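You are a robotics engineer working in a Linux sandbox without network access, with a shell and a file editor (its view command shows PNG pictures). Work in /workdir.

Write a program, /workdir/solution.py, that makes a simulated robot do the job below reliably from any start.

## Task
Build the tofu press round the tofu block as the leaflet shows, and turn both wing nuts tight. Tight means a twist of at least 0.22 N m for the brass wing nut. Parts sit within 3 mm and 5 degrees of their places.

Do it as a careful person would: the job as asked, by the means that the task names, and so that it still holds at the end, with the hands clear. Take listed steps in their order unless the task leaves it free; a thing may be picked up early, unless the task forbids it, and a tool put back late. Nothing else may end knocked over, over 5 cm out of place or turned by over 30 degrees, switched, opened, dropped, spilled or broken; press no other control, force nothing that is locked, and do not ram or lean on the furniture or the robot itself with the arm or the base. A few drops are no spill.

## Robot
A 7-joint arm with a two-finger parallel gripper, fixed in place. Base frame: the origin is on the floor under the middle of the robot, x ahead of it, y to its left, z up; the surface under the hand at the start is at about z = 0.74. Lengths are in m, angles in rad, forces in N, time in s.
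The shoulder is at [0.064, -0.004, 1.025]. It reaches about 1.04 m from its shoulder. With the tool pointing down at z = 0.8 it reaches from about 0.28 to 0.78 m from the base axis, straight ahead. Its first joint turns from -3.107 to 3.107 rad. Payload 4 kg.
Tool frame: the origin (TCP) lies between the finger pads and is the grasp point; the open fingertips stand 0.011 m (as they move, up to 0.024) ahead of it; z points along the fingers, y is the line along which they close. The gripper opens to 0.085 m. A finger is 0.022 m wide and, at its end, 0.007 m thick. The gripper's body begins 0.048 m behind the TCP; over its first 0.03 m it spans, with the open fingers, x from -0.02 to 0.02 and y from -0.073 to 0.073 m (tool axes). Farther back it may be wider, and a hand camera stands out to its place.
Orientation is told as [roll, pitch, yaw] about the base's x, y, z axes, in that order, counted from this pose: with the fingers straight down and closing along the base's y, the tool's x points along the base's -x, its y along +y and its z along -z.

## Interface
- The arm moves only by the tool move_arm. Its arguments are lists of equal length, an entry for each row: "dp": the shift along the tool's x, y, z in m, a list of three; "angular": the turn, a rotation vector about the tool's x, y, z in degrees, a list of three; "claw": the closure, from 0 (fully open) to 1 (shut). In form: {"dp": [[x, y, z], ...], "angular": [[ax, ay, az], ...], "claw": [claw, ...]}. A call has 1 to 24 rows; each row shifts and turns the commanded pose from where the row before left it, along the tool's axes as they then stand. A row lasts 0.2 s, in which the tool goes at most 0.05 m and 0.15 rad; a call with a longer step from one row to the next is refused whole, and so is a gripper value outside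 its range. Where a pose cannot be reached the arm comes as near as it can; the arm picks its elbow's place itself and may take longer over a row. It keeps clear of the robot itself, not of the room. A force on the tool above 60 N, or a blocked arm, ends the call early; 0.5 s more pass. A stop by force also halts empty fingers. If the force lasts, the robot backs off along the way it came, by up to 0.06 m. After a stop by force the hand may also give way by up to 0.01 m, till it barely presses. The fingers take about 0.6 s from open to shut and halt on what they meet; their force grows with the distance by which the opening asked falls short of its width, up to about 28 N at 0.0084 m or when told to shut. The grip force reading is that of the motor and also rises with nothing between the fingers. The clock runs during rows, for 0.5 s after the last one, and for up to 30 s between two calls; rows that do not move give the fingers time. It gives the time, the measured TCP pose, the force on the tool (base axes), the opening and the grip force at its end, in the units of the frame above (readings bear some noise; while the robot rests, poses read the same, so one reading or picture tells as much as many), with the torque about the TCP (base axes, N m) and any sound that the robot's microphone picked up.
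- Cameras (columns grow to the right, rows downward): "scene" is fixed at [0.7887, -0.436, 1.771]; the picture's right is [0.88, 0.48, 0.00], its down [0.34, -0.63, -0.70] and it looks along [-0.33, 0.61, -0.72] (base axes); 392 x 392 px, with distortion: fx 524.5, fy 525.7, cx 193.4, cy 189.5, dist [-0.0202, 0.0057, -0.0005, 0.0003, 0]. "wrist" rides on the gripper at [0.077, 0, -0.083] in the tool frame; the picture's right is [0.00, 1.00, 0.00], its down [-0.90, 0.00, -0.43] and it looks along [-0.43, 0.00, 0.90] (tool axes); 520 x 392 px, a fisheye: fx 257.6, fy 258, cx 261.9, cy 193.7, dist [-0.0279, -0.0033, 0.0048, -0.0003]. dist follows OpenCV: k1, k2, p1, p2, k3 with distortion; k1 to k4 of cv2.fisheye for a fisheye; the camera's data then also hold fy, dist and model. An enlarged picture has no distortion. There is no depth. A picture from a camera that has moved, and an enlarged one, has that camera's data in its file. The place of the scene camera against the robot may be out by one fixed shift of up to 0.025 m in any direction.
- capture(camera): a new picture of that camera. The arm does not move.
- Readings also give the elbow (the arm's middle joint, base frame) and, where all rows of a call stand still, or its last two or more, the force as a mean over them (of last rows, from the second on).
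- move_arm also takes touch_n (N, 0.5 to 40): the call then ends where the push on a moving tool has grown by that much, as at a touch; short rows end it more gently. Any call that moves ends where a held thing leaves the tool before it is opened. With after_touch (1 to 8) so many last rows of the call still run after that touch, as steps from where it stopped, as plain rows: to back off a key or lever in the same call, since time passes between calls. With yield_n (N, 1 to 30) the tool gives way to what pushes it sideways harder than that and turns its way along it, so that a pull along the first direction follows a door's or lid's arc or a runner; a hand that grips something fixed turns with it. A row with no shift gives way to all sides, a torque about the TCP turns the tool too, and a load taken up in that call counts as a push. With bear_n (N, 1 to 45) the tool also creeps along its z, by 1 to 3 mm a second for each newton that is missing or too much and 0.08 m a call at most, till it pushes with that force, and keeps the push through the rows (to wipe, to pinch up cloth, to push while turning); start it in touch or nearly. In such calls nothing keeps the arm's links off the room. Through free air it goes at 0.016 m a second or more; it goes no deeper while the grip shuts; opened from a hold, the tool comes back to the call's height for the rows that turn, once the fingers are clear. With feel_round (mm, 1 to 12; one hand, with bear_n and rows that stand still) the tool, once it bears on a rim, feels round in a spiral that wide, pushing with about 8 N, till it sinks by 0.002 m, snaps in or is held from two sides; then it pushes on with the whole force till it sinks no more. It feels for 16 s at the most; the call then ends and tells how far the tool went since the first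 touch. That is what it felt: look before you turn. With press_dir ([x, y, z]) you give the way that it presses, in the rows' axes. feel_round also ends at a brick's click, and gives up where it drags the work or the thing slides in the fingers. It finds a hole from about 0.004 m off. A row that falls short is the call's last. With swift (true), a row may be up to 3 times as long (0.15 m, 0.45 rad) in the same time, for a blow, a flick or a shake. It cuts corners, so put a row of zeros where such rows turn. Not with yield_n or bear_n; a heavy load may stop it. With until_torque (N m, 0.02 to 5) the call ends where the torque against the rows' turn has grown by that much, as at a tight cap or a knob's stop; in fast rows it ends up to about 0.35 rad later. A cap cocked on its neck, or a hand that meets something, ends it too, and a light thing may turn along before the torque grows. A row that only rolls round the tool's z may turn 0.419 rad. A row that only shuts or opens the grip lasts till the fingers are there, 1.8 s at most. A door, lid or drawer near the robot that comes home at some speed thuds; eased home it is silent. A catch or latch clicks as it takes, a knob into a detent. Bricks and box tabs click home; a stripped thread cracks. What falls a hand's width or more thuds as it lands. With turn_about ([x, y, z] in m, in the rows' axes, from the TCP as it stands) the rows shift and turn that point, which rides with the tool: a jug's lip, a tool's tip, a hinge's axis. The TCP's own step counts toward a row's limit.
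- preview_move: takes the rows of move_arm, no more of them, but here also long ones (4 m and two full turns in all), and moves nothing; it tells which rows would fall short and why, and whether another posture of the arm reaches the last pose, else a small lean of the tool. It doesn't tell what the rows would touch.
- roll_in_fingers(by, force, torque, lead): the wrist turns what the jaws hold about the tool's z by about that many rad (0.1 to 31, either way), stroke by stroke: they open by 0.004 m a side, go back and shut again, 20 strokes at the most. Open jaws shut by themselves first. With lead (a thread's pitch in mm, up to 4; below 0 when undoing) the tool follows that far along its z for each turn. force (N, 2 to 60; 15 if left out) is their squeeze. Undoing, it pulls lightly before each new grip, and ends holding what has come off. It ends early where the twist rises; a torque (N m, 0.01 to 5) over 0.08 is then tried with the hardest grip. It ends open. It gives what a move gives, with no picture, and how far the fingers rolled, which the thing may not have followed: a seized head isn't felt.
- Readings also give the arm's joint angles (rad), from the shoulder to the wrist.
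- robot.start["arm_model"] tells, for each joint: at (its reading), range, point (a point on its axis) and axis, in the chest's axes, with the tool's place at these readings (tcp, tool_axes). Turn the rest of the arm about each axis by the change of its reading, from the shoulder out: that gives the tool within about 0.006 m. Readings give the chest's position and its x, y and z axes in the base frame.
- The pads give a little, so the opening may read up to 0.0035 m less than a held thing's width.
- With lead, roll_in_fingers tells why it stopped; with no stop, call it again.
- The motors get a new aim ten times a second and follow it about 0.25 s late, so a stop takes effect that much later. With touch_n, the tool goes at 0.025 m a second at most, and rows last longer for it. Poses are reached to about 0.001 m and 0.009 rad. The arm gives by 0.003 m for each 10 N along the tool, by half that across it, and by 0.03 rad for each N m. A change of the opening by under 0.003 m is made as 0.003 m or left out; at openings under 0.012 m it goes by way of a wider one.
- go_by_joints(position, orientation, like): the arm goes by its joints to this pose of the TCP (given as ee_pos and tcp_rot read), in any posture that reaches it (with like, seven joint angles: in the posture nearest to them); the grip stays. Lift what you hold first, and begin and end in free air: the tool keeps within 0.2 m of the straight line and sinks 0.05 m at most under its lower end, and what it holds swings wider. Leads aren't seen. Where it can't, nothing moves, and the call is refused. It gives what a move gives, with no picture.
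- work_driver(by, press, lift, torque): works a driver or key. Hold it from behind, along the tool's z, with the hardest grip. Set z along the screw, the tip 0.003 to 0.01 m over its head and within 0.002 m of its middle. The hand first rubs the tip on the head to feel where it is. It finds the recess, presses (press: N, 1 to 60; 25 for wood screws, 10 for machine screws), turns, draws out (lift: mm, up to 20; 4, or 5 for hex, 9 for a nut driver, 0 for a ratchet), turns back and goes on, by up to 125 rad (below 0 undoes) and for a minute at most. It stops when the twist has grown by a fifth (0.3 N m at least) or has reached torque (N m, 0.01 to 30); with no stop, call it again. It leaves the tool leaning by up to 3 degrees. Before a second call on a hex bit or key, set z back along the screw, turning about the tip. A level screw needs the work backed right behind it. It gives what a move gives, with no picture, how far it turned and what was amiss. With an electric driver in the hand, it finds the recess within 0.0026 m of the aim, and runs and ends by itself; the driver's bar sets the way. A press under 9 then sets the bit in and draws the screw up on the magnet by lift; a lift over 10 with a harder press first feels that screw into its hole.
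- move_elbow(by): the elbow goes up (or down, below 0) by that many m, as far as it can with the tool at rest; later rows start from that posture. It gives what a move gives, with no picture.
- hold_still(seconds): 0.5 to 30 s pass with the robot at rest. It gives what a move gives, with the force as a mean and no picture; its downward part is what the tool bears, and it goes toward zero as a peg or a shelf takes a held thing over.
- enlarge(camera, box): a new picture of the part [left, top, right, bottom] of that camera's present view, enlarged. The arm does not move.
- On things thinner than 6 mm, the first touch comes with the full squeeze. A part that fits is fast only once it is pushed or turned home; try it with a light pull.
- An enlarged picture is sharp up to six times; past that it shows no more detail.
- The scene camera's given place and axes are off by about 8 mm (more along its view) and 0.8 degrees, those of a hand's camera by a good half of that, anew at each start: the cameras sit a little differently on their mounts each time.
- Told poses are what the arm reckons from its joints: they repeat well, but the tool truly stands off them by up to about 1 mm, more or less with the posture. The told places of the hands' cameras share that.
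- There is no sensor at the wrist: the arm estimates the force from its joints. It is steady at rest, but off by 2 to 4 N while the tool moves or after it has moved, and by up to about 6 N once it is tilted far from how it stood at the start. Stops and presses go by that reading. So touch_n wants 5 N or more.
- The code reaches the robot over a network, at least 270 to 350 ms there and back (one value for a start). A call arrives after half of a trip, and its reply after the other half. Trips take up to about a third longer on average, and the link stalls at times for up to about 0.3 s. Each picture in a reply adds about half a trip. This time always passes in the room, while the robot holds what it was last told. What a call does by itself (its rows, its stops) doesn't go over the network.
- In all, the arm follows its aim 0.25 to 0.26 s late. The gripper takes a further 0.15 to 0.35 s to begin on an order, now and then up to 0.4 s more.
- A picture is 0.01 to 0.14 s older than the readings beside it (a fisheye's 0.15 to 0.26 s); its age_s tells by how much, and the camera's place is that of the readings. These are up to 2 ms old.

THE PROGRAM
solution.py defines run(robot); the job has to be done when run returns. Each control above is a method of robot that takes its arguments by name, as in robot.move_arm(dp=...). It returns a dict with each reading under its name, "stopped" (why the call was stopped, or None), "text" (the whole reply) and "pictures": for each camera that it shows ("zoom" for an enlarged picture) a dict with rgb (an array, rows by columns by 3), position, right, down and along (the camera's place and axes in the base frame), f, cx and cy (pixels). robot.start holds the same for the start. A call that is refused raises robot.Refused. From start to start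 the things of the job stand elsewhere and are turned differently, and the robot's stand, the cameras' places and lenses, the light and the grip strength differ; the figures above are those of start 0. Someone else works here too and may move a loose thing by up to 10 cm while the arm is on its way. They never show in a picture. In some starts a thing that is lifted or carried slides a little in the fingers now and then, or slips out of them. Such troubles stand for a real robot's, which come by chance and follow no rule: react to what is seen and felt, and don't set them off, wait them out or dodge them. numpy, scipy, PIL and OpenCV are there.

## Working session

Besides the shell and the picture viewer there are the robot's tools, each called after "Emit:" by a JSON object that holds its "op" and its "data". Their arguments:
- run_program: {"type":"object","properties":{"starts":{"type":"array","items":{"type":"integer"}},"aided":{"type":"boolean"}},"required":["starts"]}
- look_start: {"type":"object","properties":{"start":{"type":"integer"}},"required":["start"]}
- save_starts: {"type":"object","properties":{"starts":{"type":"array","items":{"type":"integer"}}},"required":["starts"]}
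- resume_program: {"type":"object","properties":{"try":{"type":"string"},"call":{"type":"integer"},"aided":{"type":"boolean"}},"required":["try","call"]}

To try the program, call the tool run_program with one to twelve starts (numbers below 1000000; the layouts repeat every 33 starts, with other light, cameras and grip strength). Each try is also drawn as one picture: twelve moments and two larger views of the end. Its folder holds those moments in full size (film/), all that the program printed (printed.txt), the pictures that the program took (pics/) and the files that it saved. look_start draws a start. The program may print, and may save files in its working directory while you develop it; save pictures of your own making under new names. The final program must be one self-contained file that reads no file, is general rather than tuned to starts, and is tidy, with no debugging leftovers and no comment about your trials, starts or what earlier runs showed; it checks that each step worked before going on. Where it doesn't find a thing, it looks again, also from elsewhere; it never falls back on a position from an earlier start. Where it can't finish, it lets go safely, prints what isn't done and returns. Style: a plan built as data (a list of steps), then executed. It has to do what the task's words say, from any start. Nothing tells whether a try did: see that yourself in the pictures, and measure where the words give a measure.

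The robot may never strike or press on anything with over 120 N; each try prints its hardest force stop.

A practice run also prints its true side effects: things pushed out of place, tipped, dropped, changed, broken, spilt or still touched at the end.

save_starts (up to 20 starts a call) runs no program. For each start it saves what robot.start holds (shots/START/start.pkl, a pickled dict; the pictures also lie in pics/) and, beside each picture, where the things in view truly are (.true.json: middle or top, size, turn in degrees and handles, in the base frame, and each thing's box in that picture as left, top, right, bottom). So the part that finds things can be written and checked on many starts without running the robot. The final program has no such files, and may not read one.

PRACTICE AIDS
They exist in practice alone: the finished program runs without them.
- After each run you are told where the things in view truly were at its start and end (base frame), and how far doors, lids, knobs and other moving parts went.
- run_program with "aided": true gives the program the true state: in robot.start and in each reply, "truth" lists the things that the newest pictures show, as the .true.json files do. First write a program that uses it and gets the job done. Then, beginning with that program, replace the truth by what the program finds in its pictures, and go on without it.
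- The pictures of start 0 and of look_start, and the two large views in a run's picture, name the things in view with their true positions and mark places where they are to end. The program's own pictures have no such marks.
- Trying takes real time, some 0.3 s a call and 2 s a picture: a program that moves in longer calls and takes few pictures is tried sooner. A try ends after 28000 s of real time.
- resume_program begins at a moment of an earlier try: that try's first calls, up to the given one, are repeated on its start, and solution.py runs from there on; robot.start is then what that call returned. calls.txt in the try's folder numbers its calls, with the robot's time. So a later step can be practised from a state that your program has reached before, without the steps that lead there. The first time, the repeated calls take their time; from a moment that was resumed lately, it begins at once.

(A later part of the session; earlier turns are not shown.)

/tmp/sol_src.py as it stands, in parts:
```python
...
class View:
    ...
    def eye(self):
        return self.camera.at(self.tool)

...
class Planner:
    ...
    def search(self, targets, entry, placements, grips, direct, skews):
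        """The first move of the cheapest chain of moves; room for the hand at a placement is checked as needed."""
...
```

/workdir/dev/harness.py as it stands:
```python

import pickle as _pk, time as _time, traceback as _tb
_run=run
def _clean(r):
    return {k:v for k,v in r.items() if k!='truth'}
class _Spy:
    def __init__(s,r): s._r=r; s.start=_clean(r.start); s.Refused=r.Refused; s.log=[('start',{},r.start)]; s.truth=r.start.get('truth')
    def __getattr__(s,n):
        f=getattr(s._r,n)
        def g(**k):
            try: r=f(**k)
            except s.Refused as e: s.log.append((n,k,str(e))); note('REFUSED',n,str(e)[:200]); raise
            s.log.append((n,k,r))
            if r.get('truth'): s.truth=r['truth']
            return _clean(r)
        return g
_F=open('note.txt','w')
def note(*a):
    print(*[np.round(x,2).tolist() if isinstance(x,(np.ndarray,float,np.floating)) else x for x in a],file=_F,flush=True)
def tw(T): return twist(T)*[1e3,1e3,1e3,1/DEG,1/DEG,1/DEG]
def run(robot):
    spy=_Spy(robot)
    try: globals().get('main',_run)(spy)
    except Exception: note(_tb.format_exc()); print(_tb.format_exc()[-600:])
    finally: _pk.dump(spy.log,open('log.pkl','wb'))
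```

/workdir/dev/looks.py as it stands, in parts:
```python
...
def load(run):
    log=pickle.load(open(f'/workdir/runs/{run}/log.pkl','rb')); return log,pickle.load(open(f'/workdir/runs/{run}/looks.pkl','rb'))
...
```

```bash
cd /workdir/dev; python3 - <<'E'
import pickle,numpy as np
log=pickle.load(open('/workdir/runs/039_start22/log.pkl','rb'))
for i in (2,3,5,11,12,14,15,17,18,20):
    n,k,r=log[i]
    print(i,n,{a:(np.round(np.sum(b,0),2) if a in('dp','angular') else '') for a,b in k.items()},(r if isinstance(r,str) else r['text'][:420].replace('\n',' | ')))
E
python3 - <<'E'
import pickle,numpy as np,glob
for n in range(33):
    st=pickle.load(open(f'/workdir/shots/{n}/start.pkl','rb')); sc=st['pictures']['scene']; eye,al=np.array(sc['position']),np.array(sc['along'])
    p=eye+al*(.74-eye[2])/al[2]; print(n,np.round(st['ee_pos'],2),'ahead %.0f'%np.degrees(np.arctan2(p[1],p[0]-.06)),np.round(eye,2),end=' | ' if n%2==0 else '\n')
E
```

```text
2 move_arm {'dp': array([ 0.08, -0.03, -0.02]), 'angular': array([-7.44, -5.19, 75.43]), 'claw': ''} clock: 2.8 | ee_pos: [-0.0074, 0.3765, 1.1329] | tcp_rot: [0.004, -0.005, -0.047] | wrist_force: [0.0, 0.8, 1.0] | wrist_torque: [-0.1, -0.07, 0.05] | opening: 0.0852 | gripper_force: 0.0 | joint angles: [1.749, 0.161, 0.002, 1.401, 0.005, 1.576, 1.347] | elbow: [0.053, 0.0668, 1.4399] | out of reach, approached as far as the arm can: row 2 (row 2: the arm would meet the robot's body; short by 0.003 m and 0.052 rad) | joints allow a tur
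3 move_arm {'dp': array([-0.02, -0.08, -0.03]), 'angular': array([-3.51,  8.33, 73.56]), 'claw': ''} clock: 3.8 | ee_pos: [-0.0073, 0.3764, 1.1331] | tcp_rot: [0.004, -0.004, -0.046] | wrist_force: [-1.0, 1.4, 1.6] | wrist_torque: [-0.18, -0.18, 0.06] | opening: 0.0852 | gripper_force: 0.2 | joint angles: [1.749, 0.161, 0.0, 1.403, 0.005, 1.576, 1.347] | elbow: [0.053, 0.0668, 1.4399] | out of reach, approached as far as the arm can: row 1 (row 1: the arm would meet the robot's body; short by 0.004 m and 0.052 rad) | joints allow a tur
5 move_arm {'dp': array([ 0.17,  0.06, -0.  ]), 'angular': array([  6.45,  19.5 , -34.  ]), 'claw': ''} clock: 6.3 | ee_pos: [-0.027, 0.3837, 1.1367] | tcp_rot: [-0.012, 0.037, 0.016] | wrist_force: [-0.3, 0.9, 0.2] | wrist_torque: [-0.26, -0.09, 0.07] | opening: 0.0852 | gripper_force: 0.0 | joint angles: [1.738, 0.195, -0.028, 1.349, -0.033, 1.604, 1.389] | elbow: [0.052, 0.0809, 1.438] | joints allow a turn about the tool's z of: [0.0, -0.873] | chest position: [-0.0003, -0.0001, 1.0247] | chest axes: [[1.0, 0.0, -0.0001], [0.0, 1.0, 0.0
11 move_arm {'dp': array([ 0.07, -0.03, -0.02]), 'angular': array([-8.48, -5.88, 76.07]), 'claw': ''} clock: 13.3 | ee_pos: [-0.0288, 0.3838, 1.1381] | tcp_rot: [-0.014, 0.042, 0.019] | wrist_force: [-1.1, 1.0, 0.0] | wrist_torque: [-0.29, -0.26, 0.15] | opening: 0.0852 | gripper_force: 0.1 | joint angles: [1.731, 0.195, -0.037, 1.344, -0.037, 1.607, 1.393] | elbow: [0.0519, 0.081, 1.4378] | out of reach, approached as far as the arm can: row 2 (row 2: the arm would meet the robot's body; short by 0.006 m and 0.087 rad) | joints allow a
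12 move_arm {'dp': array([-0.02, -0.07, -0.03]), 'angular': array([-4.43,  9.06, 73.89]), 'claw': ''} clock: 14.4 | ee_pos: [-0.0288, 0.3838, 1.1381] | tcp_rot: [-0.014, 0.042, 0.019] | wrist_force: [-1.0, 1.0, 0.0] | wrist_torque: [-0.28, -0.24, 0.15] | opening: 0.0852 | gripper_force: 0.0 | joint angles: [1.731, 0.195, -0.037, 1.344, -0.037, 1.607, 1.393] | elbow: [0.0519, 0.081, 1.4378] | out of reach, approached as far as the arm can: row 1 (row 1: the arm would meet the robot's body; short by 0.006 m and 0.105 rad) | joints allow a
14 go_by_joints {'position': '', 'like': '', 'orientation': ''} it found no way there; nothing moved
15 move_arm {'dp': array([ 0.06, -0.1 , -0.03]), 'angular': array([-29.55,   6.94, 146.51]), 'claw': ''} clock: 17.3 | ee_pos: [-0.0288, 0.3838, 1.1381] | tcp_rot: [-0.014, 0.042, 0.019] | wrist_force: [-1.0, 1.0, 0.0] | wrist_torque: [-0.28, -0.24, 0.16] | opening: 0.0852 | gripper_force: 0.1 | joint angles: [1.731, 0.195, -0.037, 1.344, -0.037, 1.607, 1.393] | elbow: [0.0519, 0.081, 1.4378] | out of reach, approached as far as the arm can: row 1 (row 1: the arm would meet the robot's body; short by 0.007 m and 0.122 rad) | joints allow a
17 capture {'camera': ''} taken
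18 move_arm {'dp': array([ 0.02,  0.04, -0.01]), 'angular': array([-7.98, -6.77, 88.22]), 'claw': ''} clock: 21.5 | ee_pos: [-0.0239, 0.4025, 1.1433] | tcp_rot: [0.033, -0.047, -0.68] | wrist_force: [-0.9, 0.0, 0.4] | wrist_torque: [-0.12, -0.22, 0.05] | opening: 0.0852 | gripper_force: 0.1 | joint angles: [1.635, 0.258, -0.251, 1.257, 0.119, 1.655, 0.592] | elbow: [0.0588, 0.1063, 1.4322] | joints allow a turn about the tool's z of: [0.175, -2.618] | chest position: [-0.0003, -0.0001, 1.0247] | chest axes: [[1.0, 0.0, 0.0], [0.0, 1.0, 0.
20 move_arm {'dp': array([ 0.16, -0.02,  0.  ]), 'angular': array([ 11.64,  19.36, -70.52]), 'claw': ''} clock: 28.0 | ee_pos: [-0.1874, 0.3994, 1.16] | tcp_rot: [0.0, 0.351, 0.551] | wrist_force: [-0.1, 1.9, -0.4] | mean force: [-0.37, 1.57, -0.43] | wrist_torque: [-0.27, -0.11, 0.1] | opening: 0.0852 | gripper_force: 0.0 | joint angles: [1.588, 0.475, -0.599, 1.011, -0.091, 1.726, 1.546] | elbow: [0.063, 0.1889, 1.4012] | joints allow a turn about the tool's z of: [0.349, -2.094] | chest position: [-0.0003, -0.0001, 1.0247] | chest axes: [[1
0 [0.27 0.26 1.14] ahead 61 [ 0.79 -0.44  1.77] | 1 [0.45 0.08 1.12] ahead 39 [-0.67  0.66  1.61]
2 [0.47 0.09 1.05] ahead 5 [-0.24  0.97  2.14] | 3 [0.43 0.15 1.08] ahead 20 [0.22 0.57 1.64]
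4 [0.38 0.26 1.13] ahead 32 [ 0.33 -0.54  1.57] | 5 [0.43 0.16 1.11] ahead 41 [-0.5   0.84  1.71]
6 [0.38 0.   1.14] ahead 4 [ 0.1 -1.   1.7] | 7 [0.35 0.14 1.15] ahead 24 [ 0.1  -0.56  1.4 ]
8 [0.44 0.23 1.14] ahead 45 [-0.27  0.79  1.56] | 9 [0.44 0.24 1.13] ahead 7 [ 0.14 -0.89  1.79]
10 [ 0.41 -0.21  1.1 ] ahead -6 [0.   0.43 1.63] | 11 [0.04 0.37 1.1 ] ahead 52 [ 0.41 -0.13  1.67]
12 [0.2  0.32 1.16] ahead 12 [0.29 0.8  1.53] | 13 [0.36 0.11 1.16] ahead 13 [0.21 0.62 1.71]
14 [0.36 0.29 1.08] ahead 14 [ 0.09 -0.65  1.47] | 15 [0.43 0.16 1.11] ahead 38 [-0.08  0.51  1.68]
16 [ 0.42 -0.22  1.15] ahead 10 [-0.08 -0.6   1.52] | 17 [0.42 0.19 1.07] ahead 10 [ 0.3  -0.44  1.66]
18 [0.32 0.33 1.09] ahead 13 [-0.04 -0.55  1.44] | 19 [0.26 0.38 1.09] ahead 60 [ 0.63 -0.25  1.96]
20 [0.47 0.26 1.05] ahead 24 [ 0.3  -0.54  1.56] | 21 [0.08 0.45 1.05] ahead 58 [ 0.7  -0.05  1.62]
22 [-0.    0.38  1.13] ahead 62 [ 0.76 -0.43  1.45] | 23 [ 0.45 -0.09  1.1 ] ahead 5 [0.2  0.75 1.6 ]
24 [0.19 0.32 1.16] ahead 15 [0.29 0.68 1.69] | 25 [ 0.38 -0.    1.14] ahead 4 [-0.18  0.71  1.44]
26 [0.19 0.4  1.08] ahead 19 [0.23 1.01 1.43] | 27 [0.46 0.03 1.11] ahead 11 [0.39 0.86 1.46]
28 [0.42 0.18 1.05] ahead 3 [0.1  0.85 1.49] | 29 [ 0.43 -0.16  1.14] ahead -4 [0.09 0.46 1.63]
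30 [0.45 0.3  1.08] ahead 5 [ 0.04 -0.87  1.76] | 31 [ 0.38 -0.02  1.15] ahead -6 [-0.12  1.05  1.58]
32 [0.39 0.19 1.14] ahead 54 [-0.12  0.68  1.71] | 
```

View /workdir/runs/039_start22/film/01_54s.png

```text
The path /workdir/runs/039_start22/film/01_54s.png does not exist. Please provide a valid path.
```

View /workdir/runs/039_start22/film.png

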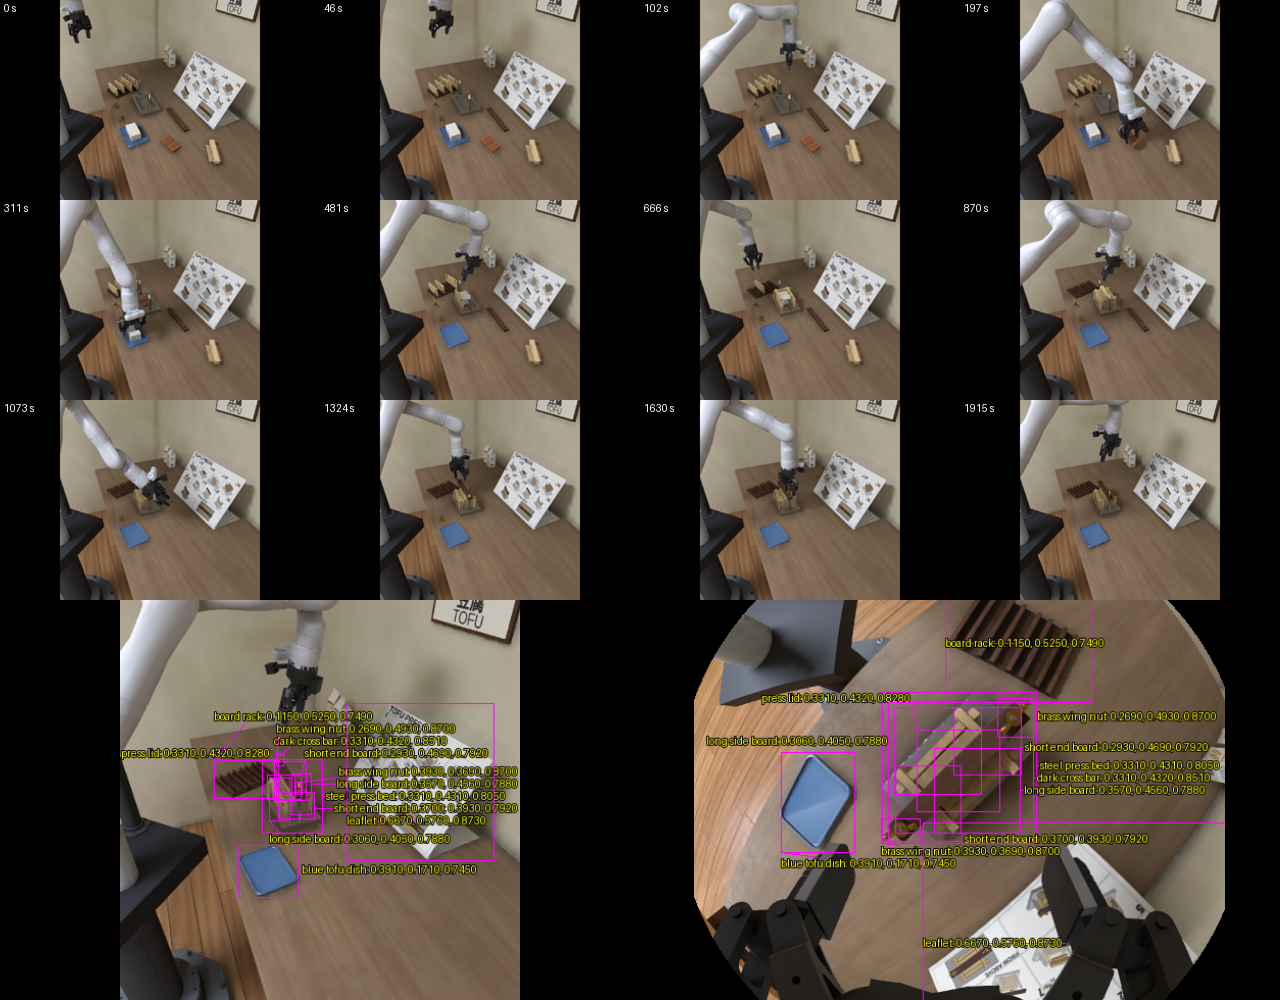

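```bash
cd /workdir; python3 - <<'E'
import pickle,numpy as np,glob,re,collections
for f in sorted(glob.glob('runs/03[5-9]_*/log.pkl')):
    log=pickle.load(open(f,'rb')); c=collections.Counter(); ex=[]
    for i,(n,k,r) in enumerate(log):
        if isinstance(r,str): c['refused']+=1; continue
        t=r.get('text','')
        m=re.search(r'out of reach, approached[^(]*\((.*?); short by ([\d.]+) m and ([\d.]+) rad',t)
        if m:
            c[re.sub(r'row \d+: ','',m[1])[:40]]+=1
            if 'body' in m[1] or float(m[2])>.01: ex.append((i,np.round(r['ee_pos'],2).tolist(),m[1][-14:],m[2],m[3]))
    print(f[5:16],dict(c),ex[:4])
E
```

```text
035_start10 {'refused': 1} []
035_start8/ {'refused': 1} []
035_start9/ {} []
036_start11 {'refused': 3, "the arm would meet the robot's body": 1} [(826, [0.11, 0.46, 0.82], "e robot's body", '0.001', '0.105')]
036_start12 {} []
036_start13 {} []
036_start14 {} []
036_start15 {'refused': 2} []
036_start5/ {'refused': 7} []
037_start5/ {} []
038_start16 {} []
038_start17 {} []
038_start18 {'refused': 1} []
038_start19 {'refused': 4} []
038_start20 {} []
038_start21 {'refused': 2} []
039_start18 {} []
039_start22 {"the arm would meet the robot's body": 6, 'refused': 2} [(2, [-0.01, 0.38, 1.13], "e robot's body", '0.003', '0.052'), (3, [-0.01, 0.38, 1.13], "e robot's body", '0.004', '0.052'), (11, [-0.03, 0.38, 1.14], "e robot's body", '0.006', '0.087'), (12, [-0.03, 0.38, 1.14], "e robot's body", '0.006', '0.105')]
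039_start23 {} []
039_start24 {} []
039_start25 {} []
039_start26 {} []
039_start27 {} []
039_start28 {} []
```

```bash
cd /workdir; wc -l src/*.py; cat dev/build.sh; cat src/e_bench.py
```

```text
   281 src/a_geom.py
   163 src/a_kinds.py
   251 src/b_vision.py
   299 src/c_find.py
   149 src/d_arm.py
   336 src/e_bench.py
   195 src/f_plan.py
   276 src/g_hands.py
   121 src/h_nuts.py
   125 src/i_job.py
  2196 total
#!/bin/bash
# usage: build.sh [experiment.py]  -> solution.py with harness
cd /workdir; cat src/*.py dev/harness.py dev/snap.py dev/state.py "$@" > solution.py; python3 -m py_compile solution.py


# ---------------------------------------------------------------- looking and moving among the things

CLEAR_Z = TABLE_Z + 0.155


class Lost(Trouble):
    """A thing is not where it was thought to be."""

    def __init__(self, thing, how="is not where it was"):
        super().__init__(f"the {thing.name} {how}")
        self.thing = thing


class Bench:
    """The robot at its table, and what it knows of the things there."""

    def __init__(self, robot):
        self.robot, self.arm = robot, Arm(robot)
        self.kin = self.arm.kin
        self.camera = Camera(robot.start["pictures"]["wrist"], self.arm.tool)
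        self.things = [Thing(kind) for kind in SCENE for _ in range(kind.count)]
        self.bed, self.load, self.width = self.things[0], None, 0.0

    def where(self, thing):
        return self.arm.tool @ thing.pose if thing.held else thing.pose

    def outline(self, thing):
        return apply(self.where(thing), thing.shape.points)

    def wide_view(self):
        return View(self.robot.capture(camera="wrist")["pictures"]["wrist"], self.camera, self.arm.opening)

    def close_views(self, points, margin=8, most=3):
        """Enlarged pictures that together hold these points."""
        lens = self.camera.lens
        size = np.array(lens["rgb"].shape[1::-1])
        pixels = np.clip(to_pixels(lens, apply(inv(self.camera.at(self.arm.tool)), points)), 0, size)
        low, high = pixels.min(0) - margin, pixels.max(0) + margin
        count = int(np.clip(np.ceil((high - low).max() / max((high - low).min(), 150) - 0.15), 1, most))
        half = np.clip(max((high - low).min(), (high - low).max() / count) / 2, 44, 130)
        slack = np.maximum((high - low) / 2 - half, 0) * (count > 1)
        views = []
        for t in np.linspace(-1, 1, count):
            middle = np.clip((low + high) / 2 + t * slack, half, size - half)
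            reply = self.robot.enlarge(camera="wrist", box=[int(v) for v in np.r_[middle - half, middle + half]])
            views.append(View(reply["pictures"]["zoom"], self.camera, self.arm.opening))
        return views

    def viewpoints(self, spot, distances):
        """Poses from which the camera sees a spot from sides that differ as much as can be."""
        tools = np.array([turn(z=yaw) @ turn(x=aside) @ turn(y=ahead) @ DOWN for yaw, aside, ahead in itertools.product(
            np.arange(12) * 30 * DEG, np.array([0, 18, -18]) * DEG, np.array([14, -4]) * DEG)])
        eyes = tools @ self.camera.mount
        sights = unit(eyes[:, :3, :3] @ [0, -0.1, 1])
        traits, relief, chosen = np.c_[sights, 0.3 * eyes[:, :3, 0]], Relief(self.things, 0.02), {}
        for distance in distances:
            tools[:, :3, 3] = spot - distance * sights - eyes[:, :3, 3]
            poses = np.array([self.aloft(tool, 0.66) for tool in tools])
            usable = (abs(self.kin.joints(poses)[:, 6]) < 2.7) & relief.clears(spread(poses, hand(WIDEST).corners))
            novelty = cdist(traits, traits[list(chosen)]).min(1) if chosen else -sights[:, 2]
            best = np.argmax(np.where(usable, novelty - 10 * norm((poses - tools)[:, :2, 3]), -np.inf))
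            chosen[best] = poses[best]
        return sorted(chosen.values(), key=lambda tool: self.kin.joints(tool)[6])

    def corners(self):
        """The corners of the hand and of its load, in the tool frame."""
        load = [apply(self.load.pose, self.load.shape.corners)] if self.load else []
        return np.vstack([hand(self.arm.opening).corners] + load)

    def lowest(self, tool):
        return apply(tool, self.corners())[:, 2].min()

    def ceiling(self):
        """A height at which the hand and its load pass over all parts."""
        tops = [apply(t.pose, t.shape.corners)[:, 2].max() for t in self.things
                if t.kind.grips and t.pose is not None and not t.held]
        return max(CLEAR_Z, max(tops, default=0) + 0.02)

    def aloft(self, tool, radius=np.inf, height=None):
        return self.kin.within_reach(lifted(tool, max(0, (height or self.ceiling()) - self.lowest(tool))), radius)

    def fingers_empty(self):
        return self.arm.dropped or self.arm.opening < self.width - 8 * MM

    def check_load(self):
        if self.load and self.fingers_empty():
            raise Trouble(f"the {self.load.name} slipped out of the fingers")

    def move(self, *poses, **options):
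        finished = self.arm.follow(poses, **options)
        self.check_load()
        if not finished:
            raise Trouble("the arm was stopped: " + self.arm.stopped)

    def lower(self, *poses, push=9):
        """Goes gently through the poses; tells how far above the last something stopped the hand."""
        finished = self.arm.follow(poses, step=4 * MM, touch_n=push)
        self.check_load()
        if not finished: note("  lower stopped", self.arm.stopped, self.arm.force, tw(inv(poses[-1]) @ self.arm.tool))
        return 0.0 if finished else self.arm.tool[2, 3] - poses[-1][2, 3]

    def rise(self, height, way=UP):
        first = shift(*way * min(height, 0.03)) @ self.arm.aim
        self.move(self.kin.within_reach(first), self.kin.within_reach(lifted(first, max(height - 0.03, 0))), step=0.012)

    def ready(self, opening):
        """Rises clear of all things, and only then sets the empty fingers."""
        if self.lowest(self.arm.tool) < self.ceiling() - 5 * MM:
            self.move(self.aloft(self.arm.aim))
        self.arm.grip(opening)

    def posture(self, goal, height):
        """The joint angles at a height over a goal, from which the arm can go straight down to it."""
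        above, below = self.aloft(goal, height=height), self.kin.joints(self.kin.within_reach(goal))
        for joints in (self.kin.joints(above, np.nan_to_num(below)), self.kin.joints(above), below):
            if np.isfinite(joints[0]):
                return joints
        raise Trouble("a pose is out of reach")

    def route(self, goal, height):
        """Poses at a height that turn as the joints would, while the TCP goes on an arc round the shoulder."""
        start, end = (self.aloft(tool, height=height) for tool in (self.arm.tool, goal))
        first, last = self.kin.joints(start, self.arm.angles), self.posture(goal, height)
        if np.isnan(first[0]):
            first = self.arm.angles * [1, 1, 0, 1, 1, 1, 1]
        (x, y, z), way = (np.array([start, end])[:, :3, 3] - self.kin.shoulder).T, []
        count = int(np.ceil(max(abs(last - first).max() / 0.12, norm(end[:3, 3] - start[:3, 3]) / 0.03)))
        for t in np.arange(1, count) / count:
            radius, swing, rise = np.array([np.hypot(x, y), np.unwrap(np.arctan2(y, x)), z]) @ [1 - t, t]
            limit = 0.58 + 0.2 * abs(2 * t - 1) ** 3
            place = self.kin.shoulder + apply(turn(z=swing), [min(radius, limit), 0, rise])
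            way.append(self.aloft(self.kin.tool_at(first + (last - first) * t, place), limit, height))
        return [start] + way + [end]

    def carrying_height(self, goal):
        """The least height at which a load passes over all that stands, or may be put, near its way."""
        solid = np.vstack([self.corners(), hand(self.width).points[::12], apply(self.load.pose, self.load.shape.points[::4])])
        points = spread(np.array(self.route(goal, TABLE_Z + 0.03)), solid)
        rise, height = (points[..., 2] - points[..., 2].min(1, keepdims=True)).ravel(), TABLE_Z
        for thing in self.things:
            if thing.pose is None:
                return self.ceiling()
            if thing is not self.load:
                outline = self.outline(thing)[::4]
                berth = 0.11 if thing.kind.grips and not thing.seat else 0.04
                near = cdist(points[..., :2].reshape(-1, 2), outline[:, :2]).min(1) < berth
                height = max(height, outline[:, 2].max() - rise[near].min(initial=np.inf))
        return min(height + 0.03, self.ceiling())

    def travel(self, goal):
        """Rises above the things, swings round and comes down to the goal."""
        height = self.carrying_height(goal) if self.load else self.ceiling()
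        self.move(*self.route(goal, height), step=0.04)
        if abs(self.arm.angles - self.posture(goal, height)).max() > 0.3:
            note("  posture", self.arm.angles, self.posture(goal, height))
            self.move(self.aloft(self.arm.aim))
            if not self.arm.take_posture(self.aloft(goal), self.posture(goal, self.ceiling())):
                self.move(self.aloft(goal))
            self.check_load()
        self.move(self.kin.within_reach(goal))


SURE, ABSENT = 1.2, 0.45


class Lookout(Bench):
    """Finds the things, and finds them again when they have moved."""

    def __init__(self, robot):
        super().__init__(robot)
        scene = robot.start["pictures"]["scene"]
        eye, along = np.array(scene["position"]), np.array(scene["along"])
        x, y = (eye + along * (TABLE_Z - eye[2]) / along[2] - self.kin.shoulder)[:2]
        self.ahead = shift(*self.kin.shoulder[:2]) @ turn(z=np.arctan2(y, x))
        self.random, self.surveys = np.random.default_rng(0), 0
        self.tint = self.spots = self.rim = None

    def missing(self):
        return [t for t in self.things if t.pose is None]

    def views_round(self, spot, distances, radius):
        """Wide views and close views of a spot, from several sides."""
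        wide, close = [], []
        self.ready(WIDEST)
        for tool in self.viewpoints(spot, distances):
            self.travel(tool)
            wide.append(self.wide_view())
            close += self.close_views(spot + np.c_[circle(0, 0, radius, 8), np.zeros(8)], 0, 1)
        return wide, close

    def views_of_table(self):
        """Wide views from an arc over the table; every other time the camera faces the other way."""
        side, views = (-1) ** self.surveys, []
        self.surveys += 1
        self.ready(WIDEST)
        tools = [self.ahead @ turn(z=swing) @ shift(0.47, 0, TABLE_Z + 0.42) @ turn(z=side * np.pi / 2)
                 @ turn(y=20 * DEG) @ DOWN for swing in np.linspace(-60, 60, 6) * DEG]
        for tool in min(tools, tools[::-1], key=lambda way: norm((way[0] - self.arm.tool)[:3, 3])):
            self.travel(tool)
            views.append(self.wide_view())
        return views

    def find(self, things, views, spots, tumbled=False, hints=()):
        if not things:
            return
        overheads = [Overhead(view, self.tint) for view in views]
        for thing in things:
            near = spots[norm(spots[:, :2]) < (1.1 if thing.kind is LEAFLET_STAND else 0.9)]
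            merit = locate(thing, overheads, self.things, near, self.random, tumbled,
                           [hints[thing]] if thing in hints else [])
            note("  found", thing.name, merit, tw(thing.pose))
            if merit < SURE:
                thing.pose = None

    def survey(self):
        """Makes out the table, measures the camera's error on the bed, and finds all things."""
        views = self.views_of_table()
        view, middle = views[len(views) // 2], square(apply(self.ahead, [0.48, 0, 0]), 0.2, 40).reshape(-1, 3)
        samples = tints(view.sample(view.rgb, view.pixels(middle[view.sees(middle)])))
        self.tint = table_tint(samples, np.median(samples, axis=0))
        spots = square((0, 0), 1.1, 551).reshape(-1, 3)
        self.spots = spots[inside(table_rim([Overhead(view, self.tint) for view in views]), spots) > 0]
        for thing in self.things:
            thing.pose = None
        locate(self.bed, [Overhead(view, self.tint) for view in views], self.things, self.spots, self.random)
        self.find([t for t in self.things if t.kind is LEAFLET_STAND], views, self.spots)
        wide, close = self.views_round(self.bed.pose[:3, 3] + 0.03 * UP, (0.27, 0.42, 0.3, 0.34, 0.3), 0.125)
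        calibrate(close + views, self.bed, [self.bed])
        self.find(self.missing(), views + wide, self.spots)
        parts = [t for t in self.things if t.pose is not None and (t.kind.grips or t is self.bed)]
        fit(close + views + wide, {t: in_plane(t.pose[2, :3], 3, 0.2, 3, 0.1) for t in parts}, self.things, CAMERA_PLAY)
        self.rim = ConvexHull(np.vstack([apply(t.pose, t.shape.corners)[:, :2] for t in parts])).equations
        note("  survey", snap(views, self.things, self.things), tw(self.camera.error))

    def carry_along(self, before):
        """Moves what is built on the bed by as much as the bed's pose has changed."""
        if abs(wrap(heading(self.bed.pose) - heading(before))) > np.pi / 2:
            self.bed.pose = self.bed.pose @ HALF_TURN
        for thing in self.things:
            if thing.seat:
                thing.pose = self.bed.pose @ inv(before) @ thing.pose

    def sits_in(self, part, seat):
        """Whether a part is in a seat, as nearly as the job needs."""
        return any((abs(misfit(part.shape, self.where(part), self.bed.pose @ place)) < seat.slack).all()
                   for place in seat.places)

    def exposure(self, thing, views):
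        """How much of a thing's outline the views show."""
        shown, whole = (sum(e.lengths[e.outline].sum() for e in visible_edges(views, thing, things, MM))
                        for things in (self.things, [thing]))
        return shown / max(whole, len(views) * norm(thing.shape.size))

    def confirm(self, thing, views):
        """Whether a loose thing still is about where it was."""
        before = thing.pose
        share = fit(views, {thing: in_plane(before[2, :3], 2, 0.3, 2, 0.1)}, self.things, reaches=WIDE_REACH)[thing][0]
        note("  confirm", thing.name, share, tw(inv(before) @ thing.pose))
        if thing is self.bed:
            self.carry_along(before)
        return share > (FOUND if thing.kind.grips else 0.4)

    def locked(self, part):
        """Whether a fitted part is held in its seat by another one that lies over it."""
        raised = self.outline(part) + 6 * MM * UP
        return any(other.shape.distance(apply(inv(other.pose), raised)).min() < -1.5 * MM
                   for other in self.things if other.seat and other is not part)

    def check_seat(self, part, views, spots):
        """Takes a fitted part for loose again if it is missing from its seat, or clearly better seen out of it."""
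        x, y, z, roll, pitch, yaw = np.diag(sigmas(6, 6, 7, 8, 5, 20 if part.kind is WING_NUT else 6))
        before, margin, results = part.pose, 0.06 / self.exposure(part, views), []

        def weigh(play):
            share = fit(views, {part: play}, self.things)[part][0]
            results.append((share - margin * (not self.sits_in(part, part.seat)), part.pose))

        weigh(sigmas(0.5, 0.5, 0.2, 0.15, 0.15, 0.3))
        for directions in ([z, pitch], [z, roll, y], [x, y, yaw]):
            part.pose = before
            sweep(views, part, self.things, directions)
            weigh(sigmas(1.5, 1.5, 1.5, 2, 2, 2))
        if max(share for share, _ in results) < FOUND:
            self.find([part], views, spots, True)
            if part.pose is not None:
                weigh(sigmas(1.5, 1.5, 1.5, 2, 2, 2))
        share, part.pose = max(results, key=lambda result: result[0])
        note("  seated", part.name, margin, np.array([r[0] for r in results]), tw(inv(self.bed.pose) @ part.pose))
        if share < ABSENT:
            part.pose = part.seat = None
        elif not self.sits_in(part, part.seat):
            part.seat = None
        elif part.kind is not WING_NUT:
            part.pose = before

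    def review(self, spot, distances=(0.33, 0.3, 0.33, 0.3), suspect=None):
        """Looks at a place from several sides and brings the poses of the things there up to date."""
        wide, close = self.views_round(np.r_[spot[:2], TABLE_Z + 0.04], distances, 0.1)
        views, near = wide + close, self.spots[norm(self.spots[:, :2] - spot[:2]) < 0.26]
        self.find(self.missing(), views, near, True)
        doubted = {}
        for thing in self.things:
            if thing.pose is None or norm(thing.middle[:2] - spot[:2]) > 0.22 or self.exposure(thing, views) < 0.3:
                continue
            before = thing.pose
            if thing.seat:
                if not self.locked(thing):
                    self.check_seat(thing, views, near)
            elif thing is self.bed and not self.confirm(thing, views):
                self.find([thing], views, near, hints={thing: before})
                thing.pose = before if thing.pose is None else thing.pose
                self.carry_along(before)
            elif thing is not self.bed and (thing is suspect or not self.confirm(thing, views)):
                doubted[thing] = before
        for thing in doubted:
            thing.pose = None
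        if doubted:
            self.find(self.missing(), views, near, True, doubted)
        for thing, before in doubted.items():
            if thing.pose is None and not thing.kind.grips:
                thing.pose = before
        note("  review", snap(wide[:1] + close, self.things, self.things))

    def find_missing(self):
        """Looks over the whole table for what is missing, and then closely at whatever seems to be it."""
        missing = self.missing()
        if missing:
            views = self.views_of_table()
            overheads = [Overhead(view, self.tint) for view in views]
            for thing in missing:
                if thing.pose is None:
                    locate(thing, overheads, self.things, self.spots[norm(self.spots[:, :2]) < 0.9], self.random, True)
                    spot, thing.pose = thing.middle, None
                    self.review(spot)
```

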